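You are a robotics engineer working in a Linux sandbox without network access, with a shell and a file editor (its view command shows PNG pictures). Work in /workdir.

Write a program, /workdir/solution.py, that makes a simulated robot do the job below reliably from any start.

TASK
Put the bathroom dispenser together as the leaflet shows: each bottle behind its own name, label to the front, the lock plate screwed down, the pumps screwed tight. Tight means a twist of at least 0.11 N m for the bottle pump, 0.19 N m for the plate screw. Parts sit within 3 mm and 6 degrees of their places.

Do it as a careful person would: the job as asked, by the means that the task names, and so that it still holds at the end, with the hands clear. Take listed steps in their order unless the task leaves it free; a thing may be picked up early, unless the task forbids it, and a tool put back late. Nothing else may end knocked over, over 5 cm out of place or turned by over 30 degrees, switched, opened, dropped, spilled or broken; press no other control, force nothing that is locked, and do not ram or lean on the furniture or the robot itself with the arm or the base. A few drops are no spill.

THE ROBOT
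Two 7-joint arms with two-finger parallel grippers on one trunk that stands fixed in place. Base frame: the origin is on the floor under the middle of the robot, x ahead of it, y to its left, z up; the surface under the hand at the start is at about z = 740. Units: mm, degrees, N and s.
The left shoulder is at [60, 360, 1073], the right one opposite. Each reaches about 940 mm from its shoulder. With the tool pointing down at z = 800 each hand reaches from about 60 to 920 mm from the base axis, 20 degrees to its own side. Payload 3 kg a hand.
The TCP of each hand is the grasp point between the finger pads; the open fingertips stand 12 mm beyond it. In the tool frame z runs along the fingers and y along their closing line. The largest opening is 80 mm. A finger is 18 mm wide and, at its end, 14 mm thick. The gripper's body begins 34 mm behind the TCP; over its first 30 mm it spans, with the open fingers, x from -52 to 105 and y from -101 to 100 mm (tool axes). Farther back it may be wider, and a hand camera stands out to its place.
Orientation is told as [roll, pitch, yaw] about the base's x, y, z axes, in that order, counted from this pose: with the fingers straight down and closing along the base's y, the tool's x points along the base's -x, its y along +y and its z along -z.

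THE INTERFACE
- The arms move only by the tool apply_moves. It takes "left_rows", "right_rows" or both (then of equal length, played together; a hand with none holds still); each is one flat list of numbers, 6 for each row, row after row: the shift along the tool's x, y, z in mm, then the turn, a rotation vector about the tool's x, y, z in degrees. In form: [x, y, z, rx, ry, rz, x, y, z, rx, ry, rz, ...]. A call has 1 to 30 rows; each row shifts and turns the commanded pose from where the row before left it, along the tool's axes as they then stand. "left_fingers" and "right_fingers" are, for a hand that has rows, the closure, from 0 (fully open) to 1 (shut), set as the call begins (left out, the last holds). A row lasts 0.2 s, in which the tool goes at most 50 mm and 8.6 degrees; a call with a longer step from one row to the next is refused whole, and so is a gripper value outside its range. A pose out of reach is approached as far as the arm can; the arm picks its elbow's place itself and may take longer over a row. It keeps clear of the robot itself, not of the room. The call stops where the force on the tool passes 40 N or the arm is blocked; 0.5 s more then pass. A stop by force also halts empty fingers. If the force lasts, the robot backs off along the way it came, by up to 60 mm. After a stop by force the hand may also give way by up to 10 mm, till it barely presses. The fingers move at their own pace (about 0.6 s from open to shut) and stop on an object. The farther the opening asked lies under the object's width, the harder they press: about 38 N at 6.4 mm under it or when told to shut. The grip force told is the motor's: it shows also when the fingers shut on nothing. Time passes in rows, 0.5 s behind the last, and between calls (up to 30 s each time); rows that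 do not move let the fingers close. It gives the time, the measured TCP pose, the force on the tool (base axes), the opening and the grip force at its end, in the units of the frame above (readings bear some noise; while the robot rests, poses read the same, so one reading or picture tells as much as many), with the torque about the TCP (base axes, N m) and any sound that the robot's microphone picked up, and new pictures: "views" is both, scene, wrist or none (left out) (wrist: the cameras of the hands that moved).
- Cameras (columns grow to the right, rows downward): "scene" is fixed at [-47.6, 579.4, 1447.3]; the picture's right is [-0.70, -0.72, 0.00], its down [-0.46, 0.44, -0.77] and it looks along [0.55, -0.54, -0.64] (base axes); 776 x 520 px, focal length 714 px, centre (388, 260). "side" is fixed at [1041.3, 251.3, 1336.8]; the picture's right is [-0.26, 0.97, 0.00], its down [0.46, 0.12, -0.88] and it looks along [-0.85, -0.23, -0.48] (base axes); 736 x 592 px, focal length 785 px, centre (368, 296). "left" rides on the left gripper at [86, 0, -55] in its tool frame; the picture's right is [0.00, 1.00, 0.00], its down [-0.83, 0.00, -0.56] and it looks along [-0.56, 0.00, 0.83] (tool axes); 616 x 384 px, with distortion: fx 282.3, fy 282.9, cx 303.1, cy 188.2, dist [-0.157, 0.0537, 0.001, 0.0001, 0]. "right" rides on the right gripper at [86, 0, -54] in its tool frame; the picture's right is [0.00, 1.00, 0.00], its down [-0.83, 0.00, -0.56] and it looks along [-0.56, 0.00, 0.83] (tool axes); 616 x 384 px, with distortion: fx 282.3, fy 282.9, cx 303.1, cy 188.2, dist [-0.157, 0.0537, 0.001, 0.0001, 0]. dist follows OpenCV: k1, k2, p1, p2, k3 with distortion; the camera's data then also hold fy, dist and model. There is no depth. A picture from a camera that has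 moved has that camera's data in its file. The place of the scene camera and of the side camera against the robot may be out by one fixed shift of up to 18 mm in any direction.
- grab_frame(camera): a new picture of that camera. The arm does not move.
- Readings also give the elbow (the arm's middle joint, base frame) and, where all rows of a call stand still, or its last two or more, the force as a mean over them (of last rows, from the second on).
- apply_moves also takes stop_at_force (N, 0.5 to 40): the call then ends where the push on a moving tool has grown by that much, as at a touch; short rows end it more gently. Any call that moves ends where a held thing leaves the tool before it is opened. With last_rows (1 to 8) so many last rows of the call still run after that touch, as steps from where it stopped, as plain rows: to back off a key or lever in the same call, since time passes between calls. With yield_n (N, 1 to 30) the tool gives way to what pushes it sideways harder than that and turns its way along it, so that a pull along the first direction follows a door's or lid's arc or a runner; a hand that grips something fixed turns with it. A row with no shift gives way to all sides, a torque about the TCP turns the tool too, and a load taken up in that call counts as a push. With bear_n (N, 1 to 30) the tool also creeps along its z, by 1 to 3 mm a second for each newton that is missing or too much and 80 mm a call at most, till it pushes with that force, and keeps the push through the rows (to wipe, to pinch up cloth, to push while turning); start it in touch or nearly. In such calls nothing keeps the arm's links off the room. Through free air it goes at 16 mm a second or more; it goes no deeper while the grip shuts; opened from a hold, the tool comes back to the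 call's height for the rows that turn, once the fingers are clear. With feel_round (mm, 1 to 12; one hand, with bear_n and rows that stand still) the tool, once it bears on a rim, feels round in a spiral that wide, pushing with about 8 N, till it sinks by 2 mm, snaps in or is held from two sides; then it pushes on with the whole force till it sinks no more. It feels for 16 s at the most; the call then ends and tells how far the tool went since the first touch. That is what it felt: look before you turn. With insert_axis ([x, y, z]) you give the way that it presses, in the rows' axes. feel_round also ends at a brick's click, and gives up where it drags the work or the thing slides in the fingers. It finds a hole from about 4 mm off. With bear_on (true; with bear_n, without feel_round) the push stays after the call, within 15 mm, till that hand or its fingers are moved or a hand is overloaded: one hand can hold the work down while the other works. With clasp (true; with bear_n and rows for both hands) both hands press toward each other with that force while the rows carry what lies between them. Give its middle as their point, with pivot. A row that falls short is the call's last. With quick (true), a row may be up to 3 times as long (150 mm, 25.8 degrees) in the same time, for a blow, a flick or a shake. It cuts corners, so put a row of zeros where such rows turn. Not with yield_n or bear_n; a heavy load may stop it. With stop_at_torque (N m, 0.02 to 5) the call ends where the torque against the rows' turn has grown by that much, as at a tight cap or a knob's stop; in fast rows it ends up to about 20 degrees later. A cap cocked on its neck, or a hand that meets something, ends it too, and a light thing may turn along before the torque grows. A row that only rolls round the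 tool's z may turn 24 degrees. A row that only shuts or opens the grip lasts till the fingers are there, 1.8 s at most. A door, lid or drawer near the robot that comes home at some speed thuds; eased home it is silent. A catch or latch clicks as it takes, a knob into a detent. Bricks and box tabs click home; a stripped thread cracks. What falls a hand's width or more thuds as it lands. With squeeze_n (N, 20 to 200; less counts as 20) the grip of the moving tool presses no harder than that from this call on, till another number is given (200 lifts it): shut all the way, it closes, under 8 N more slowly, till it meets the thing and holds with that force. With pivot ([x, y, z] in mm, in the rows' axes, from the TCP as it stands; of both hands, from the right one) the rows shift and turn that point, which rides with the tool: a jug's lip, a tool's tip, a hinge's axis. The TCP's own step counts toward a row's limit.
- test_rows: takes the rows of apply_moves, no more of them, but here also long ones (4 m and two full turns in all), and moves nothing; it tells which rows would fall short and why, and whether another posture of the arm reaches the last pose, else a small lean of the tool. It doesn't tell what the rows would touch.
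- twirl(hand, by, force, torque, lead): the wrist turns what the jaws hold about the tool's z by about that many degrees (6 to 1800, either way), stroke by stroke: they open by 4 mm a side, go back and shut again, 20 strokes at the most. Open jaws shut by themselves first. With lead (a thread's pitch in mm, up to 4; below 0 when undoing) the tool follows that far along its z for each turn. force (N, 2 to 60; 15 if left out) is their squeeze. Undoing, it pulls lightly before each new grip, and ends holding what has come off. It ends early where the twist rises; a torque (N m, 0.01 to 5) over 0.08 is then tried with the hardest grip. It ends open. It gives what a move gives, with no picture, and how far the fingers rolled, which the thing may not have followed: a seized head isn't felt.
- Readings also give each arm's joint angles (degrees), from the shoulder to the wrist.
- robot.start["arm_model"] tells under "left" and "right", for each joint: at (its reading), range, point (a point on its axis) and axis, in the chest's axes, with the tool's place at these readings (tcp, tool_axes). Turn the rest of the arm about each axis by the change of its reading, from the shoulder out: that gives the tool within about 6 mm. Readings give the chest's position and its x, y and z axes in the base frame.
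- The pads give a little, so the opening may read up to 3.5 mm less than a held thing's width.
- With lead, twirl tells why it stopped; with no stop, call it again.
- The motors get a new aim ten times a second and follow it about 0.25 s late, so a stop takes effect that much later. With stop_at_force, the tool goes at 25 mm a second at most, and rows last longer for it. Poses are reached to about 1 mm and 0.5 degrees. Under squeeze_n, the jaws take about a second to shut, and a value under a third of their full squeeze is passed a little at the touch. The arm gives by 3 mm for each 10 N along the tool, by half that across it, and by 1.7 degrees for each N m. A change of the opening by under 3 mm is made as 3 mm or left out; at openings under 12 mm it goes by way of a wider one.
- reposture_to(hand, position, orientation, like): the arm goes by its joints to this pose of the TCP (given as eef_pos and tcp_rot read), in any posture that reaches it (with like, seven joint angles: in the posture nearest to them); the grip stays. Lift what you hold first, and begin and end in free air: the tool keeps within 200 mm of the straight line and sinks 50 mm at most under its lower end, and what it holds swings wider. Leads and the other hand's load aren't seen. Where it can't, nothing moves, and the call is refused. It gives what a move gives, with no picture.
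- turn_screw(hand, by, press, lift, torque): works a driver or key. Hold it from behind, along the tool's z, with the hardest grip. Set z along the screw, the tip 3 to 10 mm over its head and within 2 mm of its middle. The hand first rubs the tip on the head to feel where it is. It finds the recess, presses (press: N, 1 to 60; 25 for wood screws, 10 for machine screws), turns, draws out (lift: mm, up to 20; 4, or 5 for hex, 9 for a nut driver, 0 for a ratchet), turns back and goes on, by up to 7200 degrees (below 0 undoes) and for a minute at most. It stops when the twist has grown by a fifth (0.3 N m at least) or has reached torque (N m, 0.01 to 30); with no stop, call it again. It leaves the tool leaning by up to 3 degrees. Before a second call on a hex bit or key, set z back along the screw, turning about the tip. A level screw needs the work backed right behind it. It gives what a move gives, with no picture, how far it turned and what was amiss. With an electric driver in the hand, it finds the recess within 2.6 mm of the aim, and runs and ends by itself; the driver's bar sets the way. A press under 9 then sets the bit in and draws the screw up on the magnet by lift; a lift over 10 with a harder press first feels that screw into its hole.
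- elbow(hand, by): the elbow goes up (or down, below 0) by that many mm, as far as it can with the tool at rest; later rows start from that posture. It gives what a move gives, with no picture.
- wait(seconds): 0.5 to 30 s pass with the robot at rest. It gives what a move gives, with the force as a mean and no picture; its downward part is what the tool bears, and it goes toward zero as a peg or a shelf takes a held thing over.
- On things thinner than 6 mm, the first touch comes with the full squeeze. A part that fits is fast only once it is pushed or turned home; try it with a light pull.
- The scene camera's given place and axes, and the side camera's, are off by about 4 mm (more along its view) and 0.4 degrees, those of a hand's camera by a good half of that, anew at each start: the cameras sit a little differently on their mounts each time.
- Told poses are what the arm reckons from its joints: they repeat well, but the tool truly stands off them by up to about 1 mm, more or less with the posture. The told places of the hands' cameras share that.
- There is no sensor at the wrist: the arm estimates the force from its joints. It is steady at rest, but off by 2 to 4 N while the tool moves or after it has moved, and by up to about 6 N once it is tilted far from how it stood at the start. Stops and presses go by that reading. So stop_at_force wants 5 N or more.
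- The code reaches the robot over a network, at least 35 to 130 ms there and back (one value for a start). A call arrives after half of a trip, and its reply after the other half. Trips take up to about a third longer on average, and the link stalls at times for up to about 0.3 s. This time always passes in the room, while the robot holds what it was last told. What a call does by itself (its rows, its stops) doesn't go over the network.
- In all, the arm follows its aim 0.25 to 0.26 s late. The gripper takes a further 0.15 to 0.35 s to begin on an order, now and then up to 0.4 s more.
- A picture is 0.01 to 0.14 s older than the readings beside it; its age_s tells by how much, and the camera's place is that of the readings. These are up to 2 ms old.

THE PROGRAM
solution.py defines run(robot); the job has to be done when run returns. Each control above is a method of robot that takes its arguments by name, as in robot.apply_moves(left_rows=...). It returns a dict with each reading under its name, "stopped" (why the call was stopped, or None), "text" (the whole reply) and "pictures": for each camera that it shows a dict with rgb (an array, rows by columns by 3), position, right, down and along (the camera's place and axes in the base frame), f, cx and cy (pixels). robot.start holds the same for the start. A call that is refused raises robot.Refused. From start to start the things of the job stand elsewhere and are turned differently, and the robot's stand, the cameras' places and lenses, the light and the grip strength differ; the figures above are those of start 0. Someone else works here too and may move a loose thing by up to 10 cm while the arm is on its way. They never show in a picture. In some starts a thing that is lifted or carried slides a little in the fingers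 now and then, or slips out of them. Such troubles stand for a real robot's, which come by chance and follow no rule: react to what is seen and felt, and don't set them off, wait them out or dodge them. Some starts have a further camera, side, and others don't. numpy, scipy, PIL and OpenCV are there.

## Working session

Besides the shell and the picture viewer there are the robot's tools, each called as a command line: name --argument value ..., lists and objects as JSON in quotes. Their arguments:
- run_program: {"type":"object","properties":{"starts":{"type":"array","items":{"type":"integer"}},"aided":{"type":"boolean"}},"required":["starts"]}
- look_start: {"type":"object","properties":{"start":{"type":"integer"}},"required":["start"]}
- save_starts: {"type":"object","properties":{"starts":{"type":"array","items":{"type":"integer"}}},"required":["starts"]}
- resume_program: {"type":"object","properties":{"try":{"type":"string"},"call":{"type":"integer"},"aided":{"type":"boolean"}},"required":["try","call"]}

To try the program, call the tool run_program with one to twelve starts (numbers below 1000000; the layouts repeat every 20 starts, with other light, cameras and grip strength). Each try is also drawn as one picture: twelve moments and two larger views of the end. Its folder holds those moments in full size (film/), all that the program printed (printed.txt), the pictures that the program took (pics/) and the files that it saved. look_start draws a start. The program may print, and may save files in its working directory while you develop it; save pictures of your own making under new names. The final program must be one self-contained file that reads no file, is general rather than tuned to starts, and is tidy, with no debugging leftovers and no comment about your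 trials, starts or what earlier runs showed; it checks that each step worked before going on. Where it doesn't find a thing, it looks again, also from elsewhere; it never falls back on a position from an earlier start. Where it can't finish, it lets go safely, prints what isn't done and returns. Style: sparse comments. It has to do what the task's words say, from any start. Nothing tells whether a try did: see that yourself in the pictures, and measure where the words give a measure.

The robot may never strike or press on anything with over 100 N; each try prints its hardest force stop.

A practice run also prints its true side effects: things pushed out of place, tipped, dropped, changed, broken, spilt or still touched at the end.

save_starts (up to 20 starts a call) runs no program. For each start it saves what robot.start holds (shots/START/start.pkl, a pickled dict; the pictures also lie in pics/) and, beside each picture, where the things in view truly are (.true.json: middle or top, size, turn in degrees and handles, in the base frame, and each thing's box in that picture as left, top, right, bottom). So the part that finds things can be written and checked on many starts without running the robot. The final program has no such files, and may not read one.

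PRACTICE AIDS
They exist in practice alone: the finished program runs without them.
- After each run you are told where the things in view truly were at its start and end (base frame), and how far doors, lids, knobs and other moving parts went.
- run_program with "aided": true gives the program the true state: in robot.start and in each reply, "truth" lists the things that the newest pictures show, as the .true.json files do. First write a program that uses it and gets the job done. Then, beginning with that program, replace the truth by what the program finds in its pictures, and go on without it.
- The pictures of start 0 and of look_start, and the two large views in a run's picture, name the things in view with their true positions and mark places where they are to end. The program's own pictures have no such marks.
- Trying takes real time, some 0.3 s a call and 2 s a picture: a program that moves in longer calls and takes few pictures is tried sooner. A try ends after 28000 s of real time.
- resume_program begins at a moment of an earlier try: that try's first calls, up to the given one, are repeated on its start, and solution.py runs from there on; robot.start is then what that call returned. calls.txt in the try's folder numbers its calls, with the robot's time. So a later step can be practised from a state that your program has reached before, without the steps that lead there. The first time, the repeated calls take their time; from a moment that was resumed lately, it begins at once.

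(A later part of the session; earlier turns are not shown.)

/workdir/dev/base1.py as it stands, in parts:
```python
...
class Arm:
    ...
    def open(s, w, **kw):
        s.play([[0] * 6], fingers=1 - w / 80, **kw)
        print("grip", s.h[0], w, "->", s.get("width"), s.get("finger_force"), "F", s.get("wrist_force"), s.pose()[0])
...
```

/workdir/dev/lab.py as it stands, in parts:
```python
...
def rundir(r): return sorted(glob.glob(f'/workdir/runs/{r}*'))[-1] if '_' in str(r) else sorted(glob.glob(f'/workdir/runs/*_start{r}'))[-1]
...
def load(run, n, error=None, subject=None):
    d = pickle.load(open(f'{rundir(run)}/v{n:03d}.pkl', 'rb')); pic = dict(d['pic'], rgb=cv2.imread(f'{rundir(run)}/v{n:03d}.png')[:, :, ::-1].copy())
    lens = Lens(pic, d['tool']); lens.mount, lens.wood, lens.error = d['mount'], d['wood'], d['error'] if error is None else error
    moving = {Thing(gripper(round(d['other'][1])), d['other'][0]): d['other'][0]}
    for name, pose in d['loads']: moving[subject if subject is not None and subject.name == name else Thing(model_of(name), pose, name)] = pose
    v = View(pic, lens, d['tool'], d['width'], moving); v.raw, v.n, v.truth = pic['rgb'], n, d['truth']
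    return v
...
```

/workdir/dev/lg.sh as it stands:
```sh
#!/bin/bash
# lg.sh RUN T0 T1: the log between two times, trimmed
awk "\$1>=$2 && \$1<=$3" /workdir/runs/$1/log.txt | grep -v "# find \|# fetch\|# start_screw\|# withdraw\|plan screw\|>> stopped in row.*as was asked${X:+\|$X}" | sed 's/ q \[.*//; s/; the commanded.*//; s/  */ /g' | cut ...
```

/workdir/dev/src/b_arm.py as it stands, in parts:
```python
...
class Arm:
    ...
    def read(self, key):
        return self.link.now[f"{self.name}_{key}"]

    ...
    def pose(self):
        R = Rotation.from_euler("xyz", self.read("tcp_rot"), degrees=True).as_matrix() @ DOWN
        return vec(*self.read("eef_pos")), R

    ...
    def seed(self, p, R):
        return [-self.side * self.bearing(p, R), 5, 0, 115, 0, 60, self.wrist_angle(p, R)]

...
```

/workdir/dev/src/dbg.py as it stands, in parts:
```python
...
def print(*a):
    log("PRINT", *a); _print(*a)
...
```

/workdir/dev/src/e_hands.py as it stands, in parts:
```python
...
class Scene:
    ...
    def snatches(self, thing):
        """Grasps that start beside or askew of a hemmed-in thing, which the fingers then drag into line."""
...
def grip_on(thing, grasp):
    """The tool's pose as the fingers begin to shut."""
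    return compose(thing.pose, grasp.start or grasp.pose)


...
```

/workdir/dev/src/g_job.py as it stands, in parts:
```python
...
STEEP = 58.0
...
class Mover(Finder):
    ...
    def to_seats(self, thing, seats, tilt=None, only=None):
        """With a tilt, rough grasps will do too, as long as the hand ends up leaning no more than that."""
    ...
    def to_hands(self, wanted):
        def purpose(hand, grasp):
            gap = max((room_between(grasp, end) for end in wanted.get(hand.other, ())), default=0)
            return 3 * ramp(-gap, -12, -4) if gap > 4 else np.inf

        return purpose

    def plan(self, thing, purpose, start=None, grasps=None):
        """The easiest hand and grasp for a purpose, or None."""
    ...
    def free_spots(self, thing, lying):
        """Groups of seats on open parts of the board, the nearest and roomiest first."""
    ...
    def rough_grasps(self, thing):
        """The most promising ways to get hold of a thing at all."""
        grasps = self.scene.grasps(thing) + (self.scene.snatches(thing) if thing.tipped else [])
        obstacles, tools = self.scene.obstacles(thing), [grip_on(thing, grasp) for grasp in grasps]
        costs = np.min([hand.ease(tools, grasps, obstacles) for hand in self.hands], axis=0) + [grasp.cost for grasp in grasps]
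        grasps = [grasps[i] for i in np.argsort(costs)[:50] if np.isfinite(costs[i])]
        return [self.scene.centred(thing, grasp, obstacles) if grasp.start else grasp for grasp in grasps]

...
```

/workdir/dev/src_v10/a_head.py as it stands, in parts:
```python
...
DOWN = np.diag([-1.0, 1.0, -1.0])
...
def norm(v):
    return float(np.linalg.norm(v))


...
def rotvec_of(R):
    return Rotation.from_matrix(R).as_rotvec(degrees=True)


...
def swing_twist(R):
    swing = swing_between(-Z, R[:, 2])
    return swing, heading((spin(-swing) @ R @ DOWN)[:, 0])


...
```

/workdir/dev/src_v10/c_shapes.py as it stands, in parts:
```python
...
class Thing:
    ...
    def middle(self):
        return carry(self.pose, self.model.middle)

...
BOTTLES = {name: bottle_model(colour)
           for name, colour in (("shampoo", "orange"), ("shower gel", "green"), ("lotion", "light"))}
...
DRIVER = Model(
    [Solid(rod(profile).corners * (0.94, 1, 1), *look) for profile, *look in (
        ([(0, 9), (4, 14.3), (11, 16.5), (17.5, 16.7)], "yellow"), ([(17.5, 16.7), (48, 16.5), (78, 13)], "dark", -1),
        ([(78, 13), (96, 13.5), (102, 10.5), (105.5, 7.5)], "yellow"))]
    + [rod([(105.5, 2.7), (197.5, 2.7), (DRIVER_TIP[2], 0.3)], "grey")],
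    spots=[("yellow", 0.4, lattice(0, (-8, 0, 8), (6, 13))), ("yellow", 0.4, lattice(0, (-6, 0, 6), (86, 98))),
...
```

run_program --starts '[37,44,60,70,71,72]' --aided true

```text
start 37: the program ran to its end; ended at 1303 s after 683 calls; force stops 0; side effects: none; picture: runs/049_start37/film.png
truly, at the start (base frame, mm): shampoo dispenser bottle middle [503.0, 300.0, 817.0], turned -90.0 degrees; shower gel dispenser bottle middle [661.0, 290.0, 817.0], turned 111.0 degrees; lotion dispenser bottle middle [568.0, 205.0, 817.0], turned -90.0 degrees; lock plate middle [558.0, 0.0, 764.0], turned -90.0 degrees; bottle pump middle [501.0, -205.0, 823.0], turned -90.0 degrees; bottle pump middle [541.0, -295.0, 823.0], turned -90.0 degrees; bottle pump middle [631.0, -225.0, 823.0], turned -90.0 degrees; plate screw middle [491.0, 178.0, 754.0], turned -86.0 degrees; plate screw middle [478.0, 85.0, 762.0], turned -90.0 degrees; cross screwdriver middle [478.0, -60.0, 765.0], turned -90.0 degrees; dispenser holder middle [663.0, 0.0, 811.0], turned -90.0 degrees; dispenser job board middle [578.0, 0.0, 800.0], turned -90.0 degrees; dispenser leaflet middle [838.0, -4.0, 873.0], turned -91.0 degrees
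truly, at the end (base frame, mm): shampoo dispenser bottle middle [662.0, 71.0, 829.0], turned -93.0 degrees; shower gel dispenser bottle middle [658.0, 2.0, 829.0], turned -92.0 degrees; lotion dispenser bottle middle [655.0, -68.0, 829.0], turned -93.0 degrees; lock plate middle [658.0, 1.0, 875.0], turned -92.0 degrees; bottle pump middle [501.0, -205.0, 823.0], turned -90.0 degrees; bottle pump middle [541.0, -295.0, 823.0], turned -90.0 degrees; bottle pump middle [631.0, -225.0, 823.0], turned -90.0 degrees; plate screw middle [664.0, 124.0, 873.0], turned -86.0 degrees; plate screw middle [653.0, -120.0, 873.0], turned 105.0 degrees
Could not tighten the left screw: the left arm was stopped: stopped in row 8 (left hand): the held thing left the tool; the commanded pose is now the measured one.
Could not tighten the left screw: no hand can get at the screwdriver.
Could not tighten the left screw: no hand can get at the screwdriver.
Could not tighten the left screw: no hand can get at the screwdriver.
Could not tighten the left screw: no hand can get at the screwdriver.
Could not tighten the left screw: no hand can get at the screwdriver.
Could not tighten the left screw: no hand can get at the screwdriver.
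Could not tighten the left screw: no hand can get at the screwdriver.
Not done: tighten the left screw 9

start 44: the program ran to its end; ended at 1635 s after 897 calls; force stops 6, the hardest at 40 N; side effects: none; picture: runs/049_start44/film.png
truly, at the start (base frame, mm): shampoo dispenser bottle middle [303.0, 300.0, 817.0], turned -90.0 degrees; shower gel dispenser bottle middle [455.0, 308.0, 817.0], turned -112.0 degrees; lotion dispenser bottle middle [356.0, 224.0, 817.0], turned 163.0 degrees; lock plate middle [358.0, 0.0, 764.0], turned -90.0 degrees; bottle pump middle [301.0, -205.0, 823.0], turned -90.0 degrees; bottle pump middle [345.0, -266.0, 764.0], turned -79.0 degrees; bottle pump middle [431.0, -225.0, 823.0], turned -90.0 degrees; plate screw middle [263.0, 207.0, 753.0], turned 87.0 degrees; dispenser leaflet middle [640.0, -24.0, 873.0], turned -91.0 degrees; dispenser holder middle [463.0, 0.0, 811.0], turned -90.0 degrees; dispenser job board middle [378.0, 0.0, 800.0], turned -90.0 degrees
truly, at the end (base frame, mm): shampoo dispenser bottle middle [463.0, 72.0, 829.0], turned -92.0 degrees; shower gel dispenser bottle middle [462.0, 2.0, 829.0], turned -92.0 degrees; lotion dispenser bottle middle [462.0, -68.0, 829.0], turned -91.0 degrees; lock plate middle [463.0, 1.0, 875.0], turned -91.0 degrees; bottle pump middle [456.0, 2.0, 860.0], turned -91.0 degrees; bottle pump middle [456.0, 72.0, 860.0], turned -91.0 degrees; bottle pump middle [455.0, -68.0, 860.0], turned -91.0 degrees; plate screw middle [464.0, 124.0, 873.0], turned -14.0 degrees

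start 60: the program ran to its end; ended at 1830 s after 1050 calls; force stops 2, the hardest at 40 N; side effects: none; picture: runs/049_start60/film.png
truly, at the start (base frame, mm): shampoo dispenser bottle middle [353.0, 350.0, 817.0], turned -90.0 degrees; shower gel dispenser bottle middle [498.0, 340.0, 817.0], turned -90.0 degrees; lotion dispenser bottle middle [431.0, 248.0, 817.0], turned 115.0 degrees; lock plate middle [408.0, 50.0, 764.0], turned -90.0 degrees; bottle pump middle [351.0, -155.0, 823.0], turned -90.0 degrees; bottle pump middle [391.0, -190.0, 764.0], turned 63.0 degrees; bottle pump middle [501.0, -144.0, 765.0], turned -65.0 degrees; plate screw middle [328.0, 195.0, 762.0], turned -90.0 degrees; plate screw middle [328.0, 135.0, 762.0], turned -90.0 degrees; dispenser leaflet middle [690.0, 59.0, 873.0], turned -90.0 degrees; cross screwdriver middle [328.0, -10.0, 765.0], turned -90.0 degrees; dispenser holder middle [513.0, 50.0, 811.0], turned -90.0 degrees; dispenser job board middle [428.0, 50.0, 800.0], turned -90.0 degrees
truly, at the end (base frame, mm): shampoo dispenser bottle middle [512.0, 120.0, 829.0], turned -90.0 degrees; shower gel dispenser bottle middle [513.0, 50.0, 829.0], turned -91.0 degrees; lotion dispenser bottle middle [513.0, -20.0, 829.0], turned -91.0 degrees; lock plate middle [512.0, 51.0, 875.0], turned -90.0 degrees; bottle pump middle [506.0, -20.0, 860.0], turned -90.0 degrees; bottle pump middle [434.0, 314.0, 773.0], turned 0.0 degrees; bottle pump middle [506.0, 51.0, 860.0], turned -92.0 degrees
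Could not put a pump on the shampoo bottle: the left arm was stopped: stopped in row 5 (left hand): the held thing left the tool; the commanded pose is now the measured one.
Could not put a pump on the shampoo bottle: the fingers met something on their way to the pump.
Could not put a pump on the shampoo bottle: the fingers met something on their way to the pump.
Could not put a pump on the shampoo bottle: the fingers met something on their way to the pump.
Could not put a pump on the shampoo bottle: the fingers met something on their way to the pump.
Could not put a pump on the shampoo bottle: the fingers met something on their way to the pump.
Could not put a pump on the shampoo bottle: the fingers met something on their way to the pump.
Could not put a pump on the shampoo bottle: the fingers met something on their way to the pump.
Not done: put a pump on the shampoo bottle 3

start 70: the program ran to its end; ended at 841 s after 495 calls; force stops 0; side effects: none; picture: runs/049_start70/film.png
truly, at the start (base frame, mm): shampoo dispenser bottle middle [366.0, 266.0, 817.0], turned -163.0 degrees; shower gel dispenser bottle middle [498.0, 240.0, 817.0], turned -90.0 degrees; lotion dispenser bottle middle [400.0, 158.0, 817.0], turned -26.0 degrees; lock plate middle [408.0, -50.0, 764.0], turned -90.0 degrees; bottle pump middle [351.0, -255.0, 823.0], turned -90.0 degrees; bottle pump middle [395.0, -316.0, 764.0], turned -94.0 degrees; bottle pump middle [481.0, -275.0, 823.0], turned -90.0 degrees; plate screw middle [338.0, 137.0, 753.0], turned 128.0 degrees; plate screw middle [354.0, 50.0, 753.0], turned 142.0 degrees; dispenser leaflet middle [685.0, -50.0, 873.0], turned -90.0 degrees; dispenser holder middle [513.0, -50.0, 811.0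], turned -90.0 degrees; cross screwdriver middle [328.0, -110.0, 765.0], turned -90.0 degrees; dispenser job board middle [428.0, -50.0, 800.0], turned -90.0 degrees
truly, at the end (base frame, mm): shampoo dispenser bottle middle [513.0, 21.0, 829.0], turned -90.0 degrees; shower gel dispenser bottle middle [513.0, -49.0, 829.0], turned -90.0 degrees; lotion dispenser bottle middle [512.0, -119.0, 829.0], turned -90.0 degrees; lock plate middle [513.0, -48.0, 875.0], turned -92.0 degrees; bottle pump middle [351.0, -255.0, 823.0], turned -90.0 degrees; bottle pump middle [395.0, -316.0, 764.0], turned -94.0 degrees; bottle pump middle [481.0, -275.0, 823.0], turned -90.0 degrees; plate screw middle [380.0, 129.0, 753.0], turned -6.0 degrees; plate screw middle [526.0, 79.0, 881.0], turned 121.0 degrees
Could not put in the right screw: the screw was not gripped well.
Could not put in the right screw: the screw was not gripped well.
Could not put in the right screw: the screw was not gripped well.
Could not put in the right screw: the screw was not gripped well.
Could not put in the right screw: the screw is not where it was.
Could not put in the right screw: the screw was not found.
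Could not put in the right screw: the screw does not come to rest in its place.
solution.py:2432: UserWarning: Gimbal lock detected. Setting third angle to zero since it is not possible to uniquely determine all angles.
  hand.retreat()
Could not put in the right screw: the screw does not come to rest in its place.
Not done: put in the right screw 15

start 71: the program ran to its end; ended at 1538 s after 907 calls; force stops 1, the hardest at 40 N; side effects: none; picture: runs/049_start71/film.png
truly, at the start (base frame, mm): shampoo dispenser bottle middle [407.0, 184.0, 817.0], turned 37.0 degrees; shower gel dispenser bottle middle [568.0, 206.0, 817.0], turned -124.0 degrees; lotion dispenser bottle middle [468.0, 105.0, 817.0], turned -90.0 degrees; lock plate middle [458.0, -100.0, 764.0], turned -90.0 degrees; bottle pump middle [401.0, -305.0, 823.0], turned -90.0 degrees; bottle pump middle [463.0, -365.0, 764.0], turned 90.0 degrees; bottle pump middle [531.0, -325.0, 823.0], turned -90.0 degrees; plate screw middle [378.0, 45.0, 762.0], turned -90.0 degrees; plate screw middle [378.0, -15.0, 762.0], turned -90.0 degrees; dispenser holder middle [563.0, -100.0, 811.0], turned -90.0 degrees; cross screwdriver middle [378.0, -160.0, 765.0], turned -90.0 degrees; dispenser job board middle [478.0, -100.0, 800.0], turned -90.0 degrees; dispenser leaflet middle [739.0, -108.0, 873.0], turned -90.0 degrees
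truly, at the end (base frame, mm): shampoo dispenser bottle middle [563.0, -30.0, 829.0], turned -92.0 degrees; shower gel dispenser bottle middle [563.0, -100.0, 829.0], turned -92.0 degrees; lotion dispenser bottle middle [562.0, -170.0, 829.0], turned -92.0 degrees; lock plate middle [562.0, -100.0, 875.0], turned -90.0 degrees; bottle pump middle [556.0, -100.0, 860.0], turned -91.0 degrees; bottle pump middle [556.0, -30.0, 860.0], turned -91.0 degrees; bottle pump middle [555.0, -169.0, 860.0], turned -93.0 degrees; plate screw middle [564.0, 22.0, 873.0], turned 140.0 degrees; plate screw middle [562.0, -222.0, 873.0], turned 108.0 degrees
Could not put a pump on the lotion bottle: the pump does not come to rest in its place.

start 72: the program ran to its end; ended at 1044 s after 425 calls; force stops 0; side effects: bathset shampoo on the floor; picture: runs/049_start72/film.png
truly, at the start (base frame, mm): shampoo dispenser bottle middle [353.0, 200.0, 817.0], turned -90.0 degrees; shower gel dispenser bottle middle [498.0, 190.0, 817.0], turned -90.0 degrees; lotion dispenser bottle middle [427.0, 87.0, 817.0], turned -136.0 degrees; lock plate middle [408.0, -100.0, 764.0], turned -90.0 degrees; bottle pump middle [351.0, -305.0, 823.0], turned -90.0 degrees; bottle pump middle [392.0, -373.0, 764.0], turned -105.0 degrees; bottle pump middle [481.0, -325.0, 823.0], turned -90.0 degrees; plate screw middle [328.0, 45.0, 762.0], turned -90.0 degrees; plate screw middle [328.0, -15.0, 762.0], turned -90.0 degrees; dispenser leaflet middle [685.0, -112.0, 873.0], turned -90.0 degrees; cross screwdriver middle [328.0, -160.0, 765.0], turned -90.0 degrees; dispenser holder middle [513.0, -100.0, 811.0], turned -90.0 degrees; dispenser job board middle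 [428.0, -100.0, 800.0], turned -90.0 degrees
truly, at the end (base frame, mm): shampoo dispenser bottle middle [463.0, 385.0, 25.0], turned -43.0 degrees; shower gel dispenser bottle middle [382.0, 83.0, 817.0], turned -84.0 degrees; lotion dispenser bottle middle [513.0, -170.0, 829.0], turned -90.0 degrees; lock plate middle [408.0, -100.0, 764.0], turned -90.0 degrees; bottle pump middle [351.0, -305.0, 823.0], turned -90.0 degrees; bottle pump middle [392.0, -373.0, 764.0], turned -105.0 degrees; bottle pump middle [481.0, -325.0, 823.0], turned -90.0 degrees; plate screw middle [328.0, 45.0, 762.0], turned -90.0 degrees; plate screw middle [328.0, -15.0, 762.0], turned -90.0 degrees
Could not seat the shampoo bottle: the right arm was stopped: stopped in row 5 (right hand): the held thing left the tool; the commanded pose is now the measured one.
Could not seat the shampoo bottle: the shampoo bottle is not where it was.
Could not seat the shampoo bottle: the left arm was stopped: stopped in row 5 (left hand): the held thing left the tool; the commanded pose is now the measured one.
Could not seat the shampoo bottle: the shampoo bottle was not found.
Could not seat the shampoo bottle: the shampoo bottle was not found.
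Could not seat the shampoo bottle: the shampoo bottle is not where it was.
Could not seat the shampoo bottle: the shower gel bottle was not found.
Could not seat the shampoo bottle: the shower gel bottle was not found.
Not done: seat the shampoo bottle 19
```

```bash
cd /workdir; grep -n "PRINT\|heard" runs/049_start72/log.txt | cut -c1-110 | head -12; X="settle\| view " W=140 dev/lg.sh 049_start72 130 330 | grep -v "m0\.[0-3]" | head -70
```

```text
143: 200 PRINT Could not seat the shampoo bottle: the right arm was stopped: stopped in row 5 (right hand): th
144: 202    >> heard: thud, thud
192: 330 PRINT Could not seat the shampoo bottle: the shampoo bottle is not where it was.
220: 397    >> heard: thud
222: 397 PRINT Could not seat the shampoo bottle: the left arm was stopped: stopped in row 5 (left hand): the 
262: 531 PRINT Could not seat the shampoo bottle: the shampoo bottle was not found.
300: 655 PRINT Could not seat the shampoo bottle: the shampoo bottle was not found.
341: 747 PRINT Could not seat the shampoo bottle: the shampoo bottle is not where it was.
393: 891 PRINT Could not seat the shampoo bottle: the shower gel bottle was not found.
433:1021 PRINT Could not seat the shampoo bottle: the shower gel bottle was not found.
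434:1021 PRINT Not done: seat the shampoo bottle 19
 133 fit lotion bot m0.99 v24 [ 513. -171.1 816.2] yaw -0.0 tilt 0.9 d [ 0. -1. 0.6] 0.9 HELD | err -0.2 0.9 1.2 tyaw 0 tilt 0
 133 fit holder m0.99 v24 [513. -99.7 750.1] yaw -0.0 tilt 0.0 d [-0. 0. 0.] 0.1 | err 0.0 0.3 2.1 tyaw 0 tilt 0
 134 fit lotion bot m0.99 v25 [ 512.9 -169.6 805.8] yaw -0.0 tilt 0.1 d [ 0. 0.2 -0. ] 0.1 HELD | err -0.1 0.4 0.8 tyaw 0 tilt 1
 134 fit holder m0.91 v25 [512.9 -99.7 750.1] yaw -0.0 tilt 0.0 d [-0.1 0. 0. ] 0.0 | err -0.1 0.3 2.1 tyaw 0 tilt 0
 138 sink -> False r [ 513. -170.1 869.1] [0.0, -0.7, 90.0] F [0.0, 1.2, 0.1] Tz -0.12 w 50.2
 140 sink -> True r [ 513.3 -169.5 866.1] [0.0, -0.6, 90.0] F [-0.6, 2.1, -1.3] Tz -0.11 w 50.2
 140 lower -> 0.8 r [ 513.3 -169.5 866.1] [0.0, -0.6, 90.0] F [-0.6, 2.1, -1.3] Tz -0.11 w 50.2
 148 fit lotion bot m0.83 v26 [ 513.1 -169.8 762.1] yaw 0.5 tilt 0.0 d [ 0.3 -0.1 0. ] 0.5 | err 0.1 0.2 0.1 tyaw 0 tilt 0
 148 faces lotion bottle yaw -0 {0: 0.26} | err -0.1 0.3 0.1 tyaw 0 tilt 0
 148 ===== seat the shampoo bottle call 71
 148 # seat_bottle shampoo bottle call 71
 151 fit holder m0.72 v27 [513.3 -99.8 750.1] yaw -0.1 tilt 0.0 d [ 0.4 -0.1 0. ] 0.1 | err 0.3 0.2 2.1 tyaw 0 tilt 0
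 160 fit shower gel m0.79 v28 [497.8 190. 750.1] yaw 0.2 tilt 0.0 d [-0.2 0.4 0. ] 0.2 | err -0.2 -0.0 0.1 tyaw 0 tilt 0
 163 fit shampoo bo m0.81 v29 [353.1 199.9 750.1] yaw 90.0 tilt 0.0 d [0. 0.1 0. ] 0.0 | err 0.1 -0.1 0.1 tyaw 0 tilt 0
 163 # read_label shampoo bottle call 79
 168 faces shampoo bottle yaw 90 {90: 0.02} | err 0.1 -0.1 0.1 tyaw 0 tilt 0
 171 faces shampoo bottle yaw 90 {90: 0.02, 180: 0.02} | err 0.1 -0.1 0.1 tyaw 0 tilt 0
 176 faces shampoo bottle yaw 90 {0: 0.02, 90: 0.02, 180: 0.02} | err 0.1 -0.1 0.1 tyaw 0 tilt 0
 176 plan shampoo bottle ('0.74', 'right', 'yaw 90') 0.4s
 183 # pick shampoo bottle call 86
 190 fit shampoo bo m0.95 v33 [353.1 199.9 750.1] yaw 0.1 tilt 0.0 d [0. 0.1 0. ] 0.2 | err 0.1 -0.1 0.1 tyaw 0 tilt 0
 192 fit shampoo bo m0.91 v34 [352.9 200.1 750.1] yaw -0.1 tilt 0.0 d [-0.2 0.2 0. ] 0.3 | err -0.1 0.1 0.1 tyaw 0 tilt 0
 196 sink -> False r [352.7 200.1 854.4] [0.1, 0.0, 90.0] F [0.2, 1.6, -0.8] Tz 0.07 w 66.0
 198 close_on -> None r [352.8 199.9 854. ] [0.1, 0.0, 90.0] F [0.5, 1.3, -1.2] Tz 0.07 w 50.2
 198 is_caught -> False r [352.8 199.9 854. ] [0.1, 0.0, 90.0] F [0.5, 1.3, -1.2] Tz 0.07 w 50.2
 199 # hover call 95
 199 low way [352.9 200. 919.4] [455.5 -14.2 920.4] [513.4 -29.8 920.4]
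 200 >> stopped in row 5 (right hand): the held thing left the tool
 200 PRINT Could not seat the shampoo bottle: the right arm was stopped: stopped in row 5 (right hand): the held thing left the tool
 202 >> heard: thud, thud
 222 fit holder m0.74 v35 [513.4 -99.6 750.1] yaw -0.1 tilt 0.0 d [0.2 0.2 0. ] 0.0 | err 0.4 0.4 2.1 tyaw 0 tilt 0
 222 ===== seat the shampoo bottle call 111
 222 # seat_bottle shampoo bottle call 111
 225 fit holder m0.71 v36 [513.7 -99.6 750.1] yaw -0.2 tilt 0.0 d [0.2 0. 0. ] 0.0 | err 0.7 0.4 2.1 tyaw 0 tilt 0
 234 fit shower gel m0.78 v37 [497.8 189.9 750.1] yaw -0.1 tilt 0.0 d [ 0. -0.1 0. ] 0.3 | err -0.2 -0.1 0.1 tyaw 0 tilt 0
 247 # spot shampoo bottle call 122
 247 fit shampoo bo m0.42 v38,39,40 [496.1 190. 860.5] yaw 179.6 tilt 178.1 d [ 7.1 4.1 -12.2] 16.2 | err 31.7 -196.8 768.5 tyaw 47 tilt 90
 269 # spot shampoo bottle call 128
 269 fit shampoo bo m0.61 v41,42,43 [498.1 187.3 750.1] yaw -0.4 tilt 0.0 d [-1.2 -2. 0. ] 0.4 | err 35.1 -197.7 792.1 tyaw 47 tilt 90
 287 fit shampoo bo m0.80 v44 [497. 189.4 750.1] yaw 1.4 tilt 0.0 d [-1.2 2. 0. ] 1.8 | err 34.0 -195.6 792.1 tyaw 47 tilt 90
 287 # read_label shampoo bottle call 130
 294 faces shampoo bottle yaw 1 {} | err 34.0 -195.6 792.1 tyaw 47 tilt 90
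 301 faces shampoo bottle yaw 1 {} | err 34.0 -195.6 792.1 tyaw 47 tilt 90
 307 faces shampoo bottle yaw 1 {} | err 34.0 -195.6 792.1 tyaw 47 tilt 90
 311 faces shampoo bottle yaw 1 {} | err 34.0 -195.6 792.1 tyaw 47 tilt 90
 311 plan shampoo bottle ('1.60', 'left', 'yaw -89') 0.4s
 311 # pick shampoo bottle call 138
 323 sink -> False l [497.3 188.9 854.1] [0.1, -0.2, -88.7] F [-0.2, -1.8, 0.0] Tz -0.13 w 66.0
 324 close_on -> None l [497.2 188.9 854.1] [0.1, -0.2, -88.7] F [-0.1, -1.6, 0.0] Tz -0.14 w 50.2
 324 is_caught -> False l [497.2 188.9 854.1] [0.1, -0.2, -88.7] F [-0.1, -1.6, 0.0] Tz -0.14 w 50.2
 326 # hover call 147
 330 PRINT Could not seat the shampoo bottle: the shampoo bottle is not where it was.
```

View /workdir/runs/049_start72/film.png

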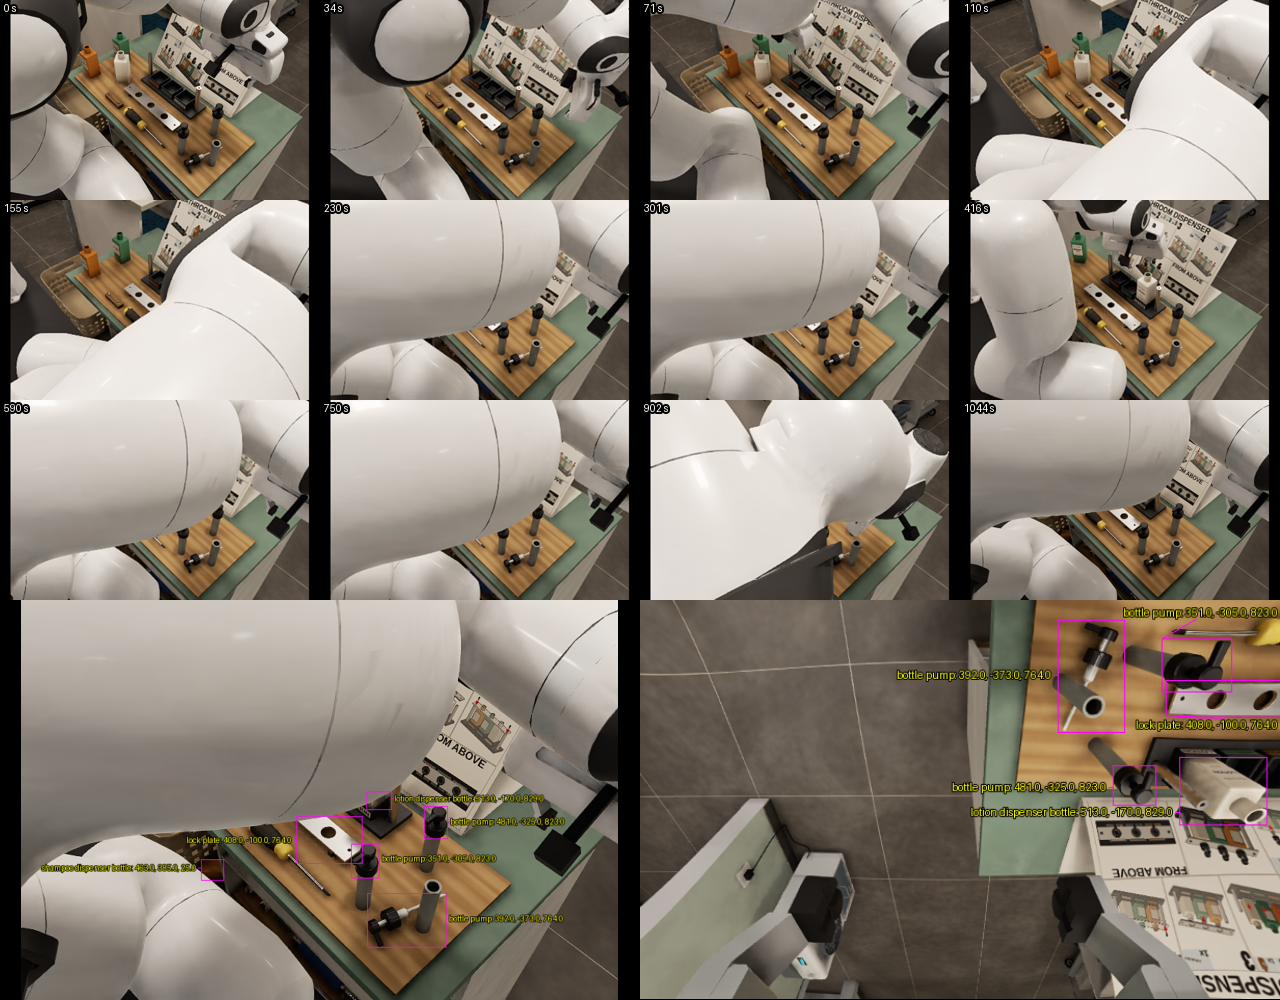

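```bash
cd /workdir; grep -n "PRINT\|heard" runs/049_start37/log.txt | cut -c1-110 | head -4; T=$(grep "left the tool" runs/049_start37/log.txt | head -1 | awk '{print $1}'); X="settle" W=140 dev/lg.sh 049_start37 $((T-45)) $((T+110)) | grep -v "m0\.[0-3]" | head -50
```

```text
523: 937    >> heard: thud
525: 937 PRINT Could not tighten the left screw: the left arm was stopped: stopped in row 8 (left hand): the h
547: 976 PRINT Could not tighten the left screw: no hand can get at the screwdriver.
562:1027 PRINT Could not tighten the left screw: no hand can get at the screwdriver.
 893 >> stopped in row 11 (right hand): the torque grew by the amount asked
 893 @ turn True left 186 [-0.5 0.9 -3.1] tip [ 1. 0.4 181.8] Tz 0.02 F [0.0, 0.0, 0.7] | err 0.9 -0.9 -0.5 tyaw -148 tilt 0
 895 @ step [-0.5 0.6 -3.1] tip [ 1. 0.4 181.8] Tz 0.19 F [-0.3, 0.0, 8.4] | err 0.9 -0.9 -0.5 tyaw -148 tilt 0
 896 @ step [-0.6 0.5 -3.1] tip [ 1. 0.4 181.8] Tz 0.34 F [-0.3, -0.1, 7.7] | err 0.9 -0.9 -0.5 tyaw -148 tilt 0
 897 @ step [-0.7 0.8 -3. ] tip [ 1. 0.4 181.8] Tz 0.25 F [-1.9, 1.0, 6.6] | err 0.9 -0.9 -0.5 tyaw -148 tilt 0
 900 @ lift [-0.4 0.3 4.1] tip [ 1. 0.4 181.8] Tz -0.09 F [1.0, -0.2, -0.3] | err 0.9 -0.9 -0.5 tyaw -148 tilt 0
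 901 ===== tighten the left screw call 544
 901 # tighten_screw call 544
 901 # take_driver screw call 544
 901 rooms [np.float64(-1.0), np.float64(61.67186040906465)]
 901 # return_driver call 544
 901 # hand_over screwdriver call 544
 911 view 84 left [ 479.3 76.3 1068.2] [0.1, 55.1, 90.5]
 911 fit screwdrive m0.77 v84 [ 479.3 -108.8 1043.4] yaw 90.4 tilt 125.0 d [-1.1 -1.3 -0.1] 0.1 HELD | err -0.3 -2.2 -4.1 tyaw -180 tilt 32
 914 sink -> False l [ 477.7 18.2 1028. ] [0.1, 55.1, 90.4] F [-1.2, 1.6, 1.7] Tz 0.41 w 49.5
 915 view 85 left [ 477.7 18.4 1028.1] [0.1, 55.1, 90.4]
 915 fit screwdrive m0.77 v85 [ 479. -107.8 1044.4] yaw 90.0 tilt 124.5 d [-0.3 1. 1.1] 0.6 HELD | err -0.0 -0.7 -2.3 tyaw -180 tilt 32
 918 sink -> False l [477.9 -29.6 995.9] [-0.7, 54.5, 89.8] F [-1.6, 3.0, 3.2] Tz 0.33 w 49.5
 920 close_on -> None l [478.3 -29.4 995.8] [-0.7, 54.4, 89.4] F [-0.6, 3.0, 2.4] Tz 0.52 w 26.3
 927 # hover call 556
 934 view 86 left [475.9 -47.8 936.2] [0.1, 22.7, -90.3]
 934 fit screwdrive m0.82 v86 [475.8 45.1 935. ] yaw -90.0 tilt 91.4 d [-0.7 0.8 -1.3] 1.4 HELD | err -0.2 2.1 -1.5 tyaw 1 tilt 1
 937 >> heard: thud
 937 >> stopped in row 8 (left hand): the held thing left the tool
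 937 PRINT Could not tighten the left screw: the left arm was stopped: stopped in row 8 (left hand): the held thing left the tool
 954 view 87 left [602.6 -4.7 931. ] [0.1, -14.0, 0.0]
 954 fit holder m0.98 v87 [658.9 2.7 749.5] yaw -2.5 tilt 0.0 d [-4. 3.2 0. ] 2.5 | err -0.1 0.7 1.5 tyaw -3 tilt 0
 954 ===== tighten the left screw call 573
 954 # tighten_screw call 573
 954 # take_driver screw call 573
 954 rooms [np.float64(-1.0), np.float64(61.63323386856298)]
 957 view 88 left [507.3 -57.9 966.3] [-0.3, 18.0, -0.3]
 962 view 89 left [516. 12. 951.3] [-0.1, -14.0, -120.1]
 965 view 90 left [545.2 -96.3 950.4] [0.1, -14.1, 150.1]
 965 # spot screwdriver call 579
 965 fit screwdrive m0.62 v88,89,90 [591. 19.2 766.3] yaw -117.9 tilt 92.8 d [3.5 1.5 0. ] 0.9 | err 4.3 -0.8 -3.7 tyaw -31 tilt 74
 965 fit screwdrive m0.73 v88,89,90 [590.7 20.2 769.2] yaw -117.6 tilt 93.4 d [ 4.6 -1.9 -13.4] 16.1 | err 4.5 -0.0 -1.8 tyaw -31 tilt 74
 965 fit screwdrive m0.75 v88,89,90 [591. 20.1 769.4] yaw -117.7 tilt 93.5 d [ 4.9 -2.1 2.1] 9.7 | err 4.7 -0.1 -1.8 tyaw -31 tilt 74
 976 view 91 left [529.6 -22. 932.5] [0.0, 18.0, 150.2]
 976 fit screwdrive m0.80 v91 [590.5 20.2 769.4] yaw -117.8 tilt 93.4 d [-0.5 0.1 0. ] 0.1 | err 4.0 0.1 -1.7 tyaw -31 tilt 74
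 976 # shift screwdriver call 581
 976 PRINT Could not tighten the left screw: no hand can get at the screwdriver.
1024 view 92 left [599.1 -1.3 931.7] [0.2, -14.0, -0.2]
1024 fit holder m0.91 v92 [659.4 2.7 749.5] yaw -2.5 tilt 0.0 d [0.4 0. 0. ] 0.0 | err 0.4 0.7 1.5 tyaw -3 tilt 0
1024 ===== tighten the left screw call 594
1024 # tighten_screw call 594
1024 # take_driver screw call 594
1024 rooms [np.float64(-1.0), np.float64(61.49780900575654)]
1027 view 93 left [593.4 -40.5 932.7] [-0.1, 17.8, 0.0]
1027 fit screwdrive m0.86 v93 [591. 20.3 769.4] yaw -117.8 tilt 93.4 d [0.5 0.1 0. ] 0.0 | err 4.5 0.2 -1.7 tyaw -31 tilt 74
```

View /workdir/runs/049_start37/film.png

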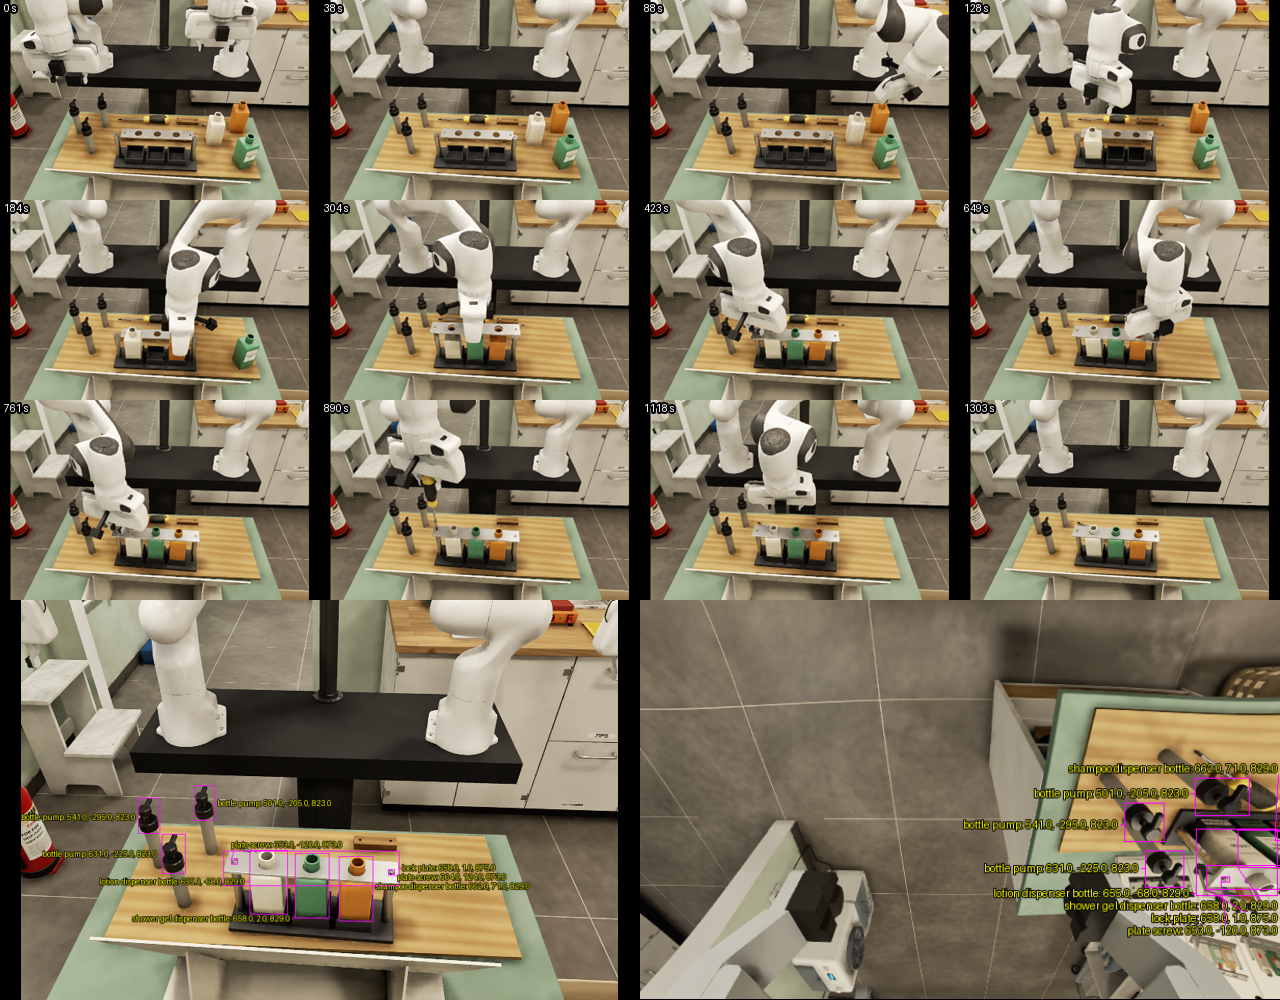

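```bash
cd /workdir; cat > dev/ck.py <<'EOF'
# loads a checkpoint offline: job = ck('049_start37', 594)
exec(open('/workdir/dev/lab.py').read())
import io, json
def log(*a): pass
def st(*a): pass
def vs_truth(t): return ''
def ck(run, call):
    start = pickle.load(open('/workdir/shots/0/start.pkl', 'rb'))
    class Rb: pass
    d = {k: v for k, v in globals().items() if isinstance(v, (type, Model))}; d.update({"B" + k: v for k, v in BOTTLES.items()}); d.update(robot=Rb(), now=dict(start))
    class U(pickle.Unpickler):
        def persistent_load(self, k): return d[k]
        def find_class(self, m, n): return globals()[n] if n in globals() and m not in ('collections', 'builtins') and not m.startswith('numpy') else super().find_class(m, n)
    job = U(open(f'{rundir(run)}/state{call:03d}.pkl', 'rb')).load()[0]
    for h in job.hands:
        p, R = h.aim; h.link.now.update({h.name + '_eef_pos': p, h.name + '_tcp_rot': Rotation.from_matrix(R @ DOWN).as_euler('xyz', degrees=True), h.name + '_joint angles': h.seed(p, R)})
    return job
def describe(thing, g):
    p, R = grip_on(thing, g); s = "at %s yaw %.0f" % (p.round(), swing_twist(R)[1])
    s += " z%.0f lean%.0f open%.0f cost%.1f" % (g.pose[0][2], np.degrees(np.arccos(-R[2, 2])), g.opening, g.cost)
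    if g.start: s += " skew%.0f off%.0f" % (norm(rotvec_of(g.start[1] @ g.pose[1].T)), norm(g.start[0] - g.pose[0]))
    return s
EOF
cat > /tmp/t.py <<'EOF'
exec(open('/workdir/dev/ck.py').read())
job=ck('049_start37',594); d=job.driver; print(d.p,d.R[:,2],d.fallen,d.tipped,len(job.scene.snatches(d)))
gs=job.rough_grasps(d); print(len(gs))
for g in gs[:8]: print(describe(d,g))
purpose=job.to_hands({job.left:DRIVER.grasps})
n=0
for stops in itertools.islice(job.free_spots(d,True),14):
    on=[s for s in stops if job.plan(d,purpose,s.pose)]
    print(stops[0].middle.round(),len(stops),len(on),[bool(job.plan(d,job.to_seats(d,[s],STEEP),grasps=gs)) for s in on] if gs else '')
EOF
python3 /tmp/t.py
```

```text
[590.51  20.18 769.39] [-0.47 -0.88 -0.06] True True 8730
50
at [ 506. -118.  764.] yaw 52 z162 lean3 open40 cost0.5 skew10 off10
at [ 497. -114.  764.] yaw 62 z162 lean3 open60 cost0.5 skew0 off20
at [ 503. -103.  764.] yaw 62 z150 lean3 open60 cost0.5 skew0 off20
at [ 512. -108.  764.] yaw 52 z150 lean3 open50 cost0.5 skew10 off10
at [ 495. -119.  763.] yaw 62 z168 lean3 open60 cost0.5 skew0 off20
at [ 515. -103.  765.] yaw 52 z144 lean3 open40 cost0.5 skew10 off10
at [ 500. -108.  764.] yaw 62 z156 lean3 open60 cost0.5 skew0 off20
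at [ 509. -113.  764.] yaw 52 z156 lean3 open40 cost0.5 skew10 off10
[489. -44. 761.] 2 2 [False, False]
[489. -89. 761.] 1 0 []
[534. -44. 761.] 2 1 [False]
[534.   1. 761.] 2 1 [False]
[534. 181. 761.] 2 2 [False, False]
[534. 226. 761.] 4 3 [False, False, False]
[579. 271. 761.] 2 1 [False]
[579. 226. 761.] 8 4 [False, False, False, False]
[624. 226. 761.] 4 0 []
[ 534. -134.  761.] 2 0 []
[579. 181. 761.] 4 1 [False]
[ 579. -179.  761.] 1 0 []
[624. 181. 761.] 2 0 []
[ 579. -224.  761.] 3 0 []
```

```bash
cd /workdir; T=$(grep "left the tool" runs/049_start60/log.txt | head -1 | awk '{print $1}'); X="settle\| view " W=150 dev/lg.sh 049_start60 $((T-30)) $((T+130)) | grep -v "m0\.[0-3]" | head -44; ls runs/049_start60/v1[5-9]*.png | tail -1
```

```text
1386 # pick pump call 804
1393 fit pump m0.90 v136 [ 423.2 -213.7 766.6] yaw -27.2 tilt 90.0 d [-0.6 -0.5 0. ] 0.1 | err -0.3 -0.4 -0.1 tyaw 153 tilt 90
1395 fit pump m0.88 v137 [ 423.4 -213.9 766.6] yaw -27.1 tilt 90.0 d [ 0.2 -0.2 0. ] 0.0 | err -0.1 -0.7 -0.1 tyaw 153 tilt 90
1399 sink -> False l [ 317.6 -187.7 770.5] [0.0, 19.9, 175.4] F [-0.3, 1.1, 1.2] Tz -0.08 w 59.8
1402 close_on -> None l [ 317.6 -187.8 770.6] [0.1, 19.9, 175.4] F [-0.3, 1.2, 1.3] Tz -0.07 w 3.7
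1402 is_caught -> False l [ 317.6 -187.8 770.6] [0.1, 19.9, 175.4] F [-0.3, 1.2, 1.3] Tz -0.07 w 3.7
1403 # set_down left call 814
1403 low way [ 317.9 -187.2 895.5] [376.8 339.8 895.4] [376.8 339.8 895.4]
1405 >> stopped in row 5 (left hand): the held thing left the tool
1405 PRINT Could not put a pump on the shampoo bottle: the left arm was stopped: stopped in row 5 (left hand): the held thing left the tool
1429 fit holder m0.96 v138 [512.7 50.7 750.1] yaw 0.1 tilt 0.0 d [-0.1 1.4 0. ] 0.1 | err -0.3 0.7 2.1 tyaw 0 tilt 0
1429 ===== put a pump on the shampoo bottle call 830
1429 # set_pump shampoo bottle call 830
1445 # spot pump call 837
1445 fit pump m0.79 v139,140,141 [ 401.2 -213.6 766.6] yaw -9.8 tilt 90.0 d [ 0.3 -0.3 0. ] 0.8 | err -0.7 -3.7 -9.1 tyaw -10 tilt 90
1448 fit pump m0.79 v142 [ 401.2 -213.9 766.6] yaw -9.8 tilt 90.0 d [-0. -0.3 0. ] 0.0 | err -0.7 -4.0 -9.1 tyaw -10 tilt 90
1448 # stand_up pump call 839
1448 plan pump None 0.0s
1448 # shift pump call 839
1483 # pick pump call 840
1489 fit pump m0.87 v143 [ 401.2 -214.6 766.6] yaw -9.8 tilt 90.0 d [-0. -0.7 0. ] 0.0 | err -0.7 -4.7 -9.1 tyaw -10 tilt 90
1491 fit pump m0.90 v144 [ 401.8 -214.5 766.6] yaw -9.7 tilt 90.0 d [0.6 0. 0. ] 0.0 | err -0.1 -4.7 -9.1 tyaw -10 tilt 90
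1494 sink -> False l [ 301.3 -197.2 769.8] [0.0, -0.2, -9.6] F [1.4, -1.4, 1.4] Tz 0.04 w 20.0
1496 close_on -> None l [ 301.3 -197.2 769.8] [-0.2, 0.2, -9.6] F [0.7, -1.0, 0.1] Tz -0.21 w 3.4
1496 is_caught -> False l [ 301.3 -197.2 769.8] [-0.2, 0.2, -9.6] F [0.7, -1.0, 0.1] Tz -0.21 w 3.4
1497 # set_down left call 849
1497 low way [ 301.3 -197.2 894.8] [363.9 222.5 894.7] [379.4 280.5 894.7]
1505 sink -> False l [380. 279.9 772.6] [0.0, 0.2, 45.1] F [0.8, 0.6, 1.4] Tz 0.09 w 3.4
1508 sink -> True l [378.7 280.3 762.3] [0.0, -0.1, 44.9] F [0.1, -0.7, 1.5] Tz 0.11 w 3.5
1508 lower -> -7.3 l [378.7 280.3 762.3] [0.0, -0.1, 44.9] F [0.1, -0.7, 1.5] Tz 0.11 w 3.5
1523 # spot pump call 861
1523 fit pump m0.78 v145,146,147 [450.5 354.1 766.6] yaw 45.2 tilt 90.0 d [-0.2 0.2 0. ] 0.2 | err 2.8 -3.1 -9.1 tyaw 45 tilt 90
1526 fit pump m0.76 v148 [450.5 354.4 766.6] yaw 45.3 tilt 90.0 d [-0. 0.2 0. ] 0.1 | err -5.5 5.4 -9.1 tyaw 45 tilt 90
1526 plan pump ('0.88', 'left', 'yaw -135 z-3 lean35 open50') 0.1s
1526 # pick pump call 863
1532 fit pump m0.64 v150 [450.6 353.7 766.6] yaw 44.3 tilt 90.0 d [ 0.1 -0.7 0. ] 1.0 | err -5.8 5.3 -9.1 tyaw 45 tilt 90
runs/049_start60/v180.png
```

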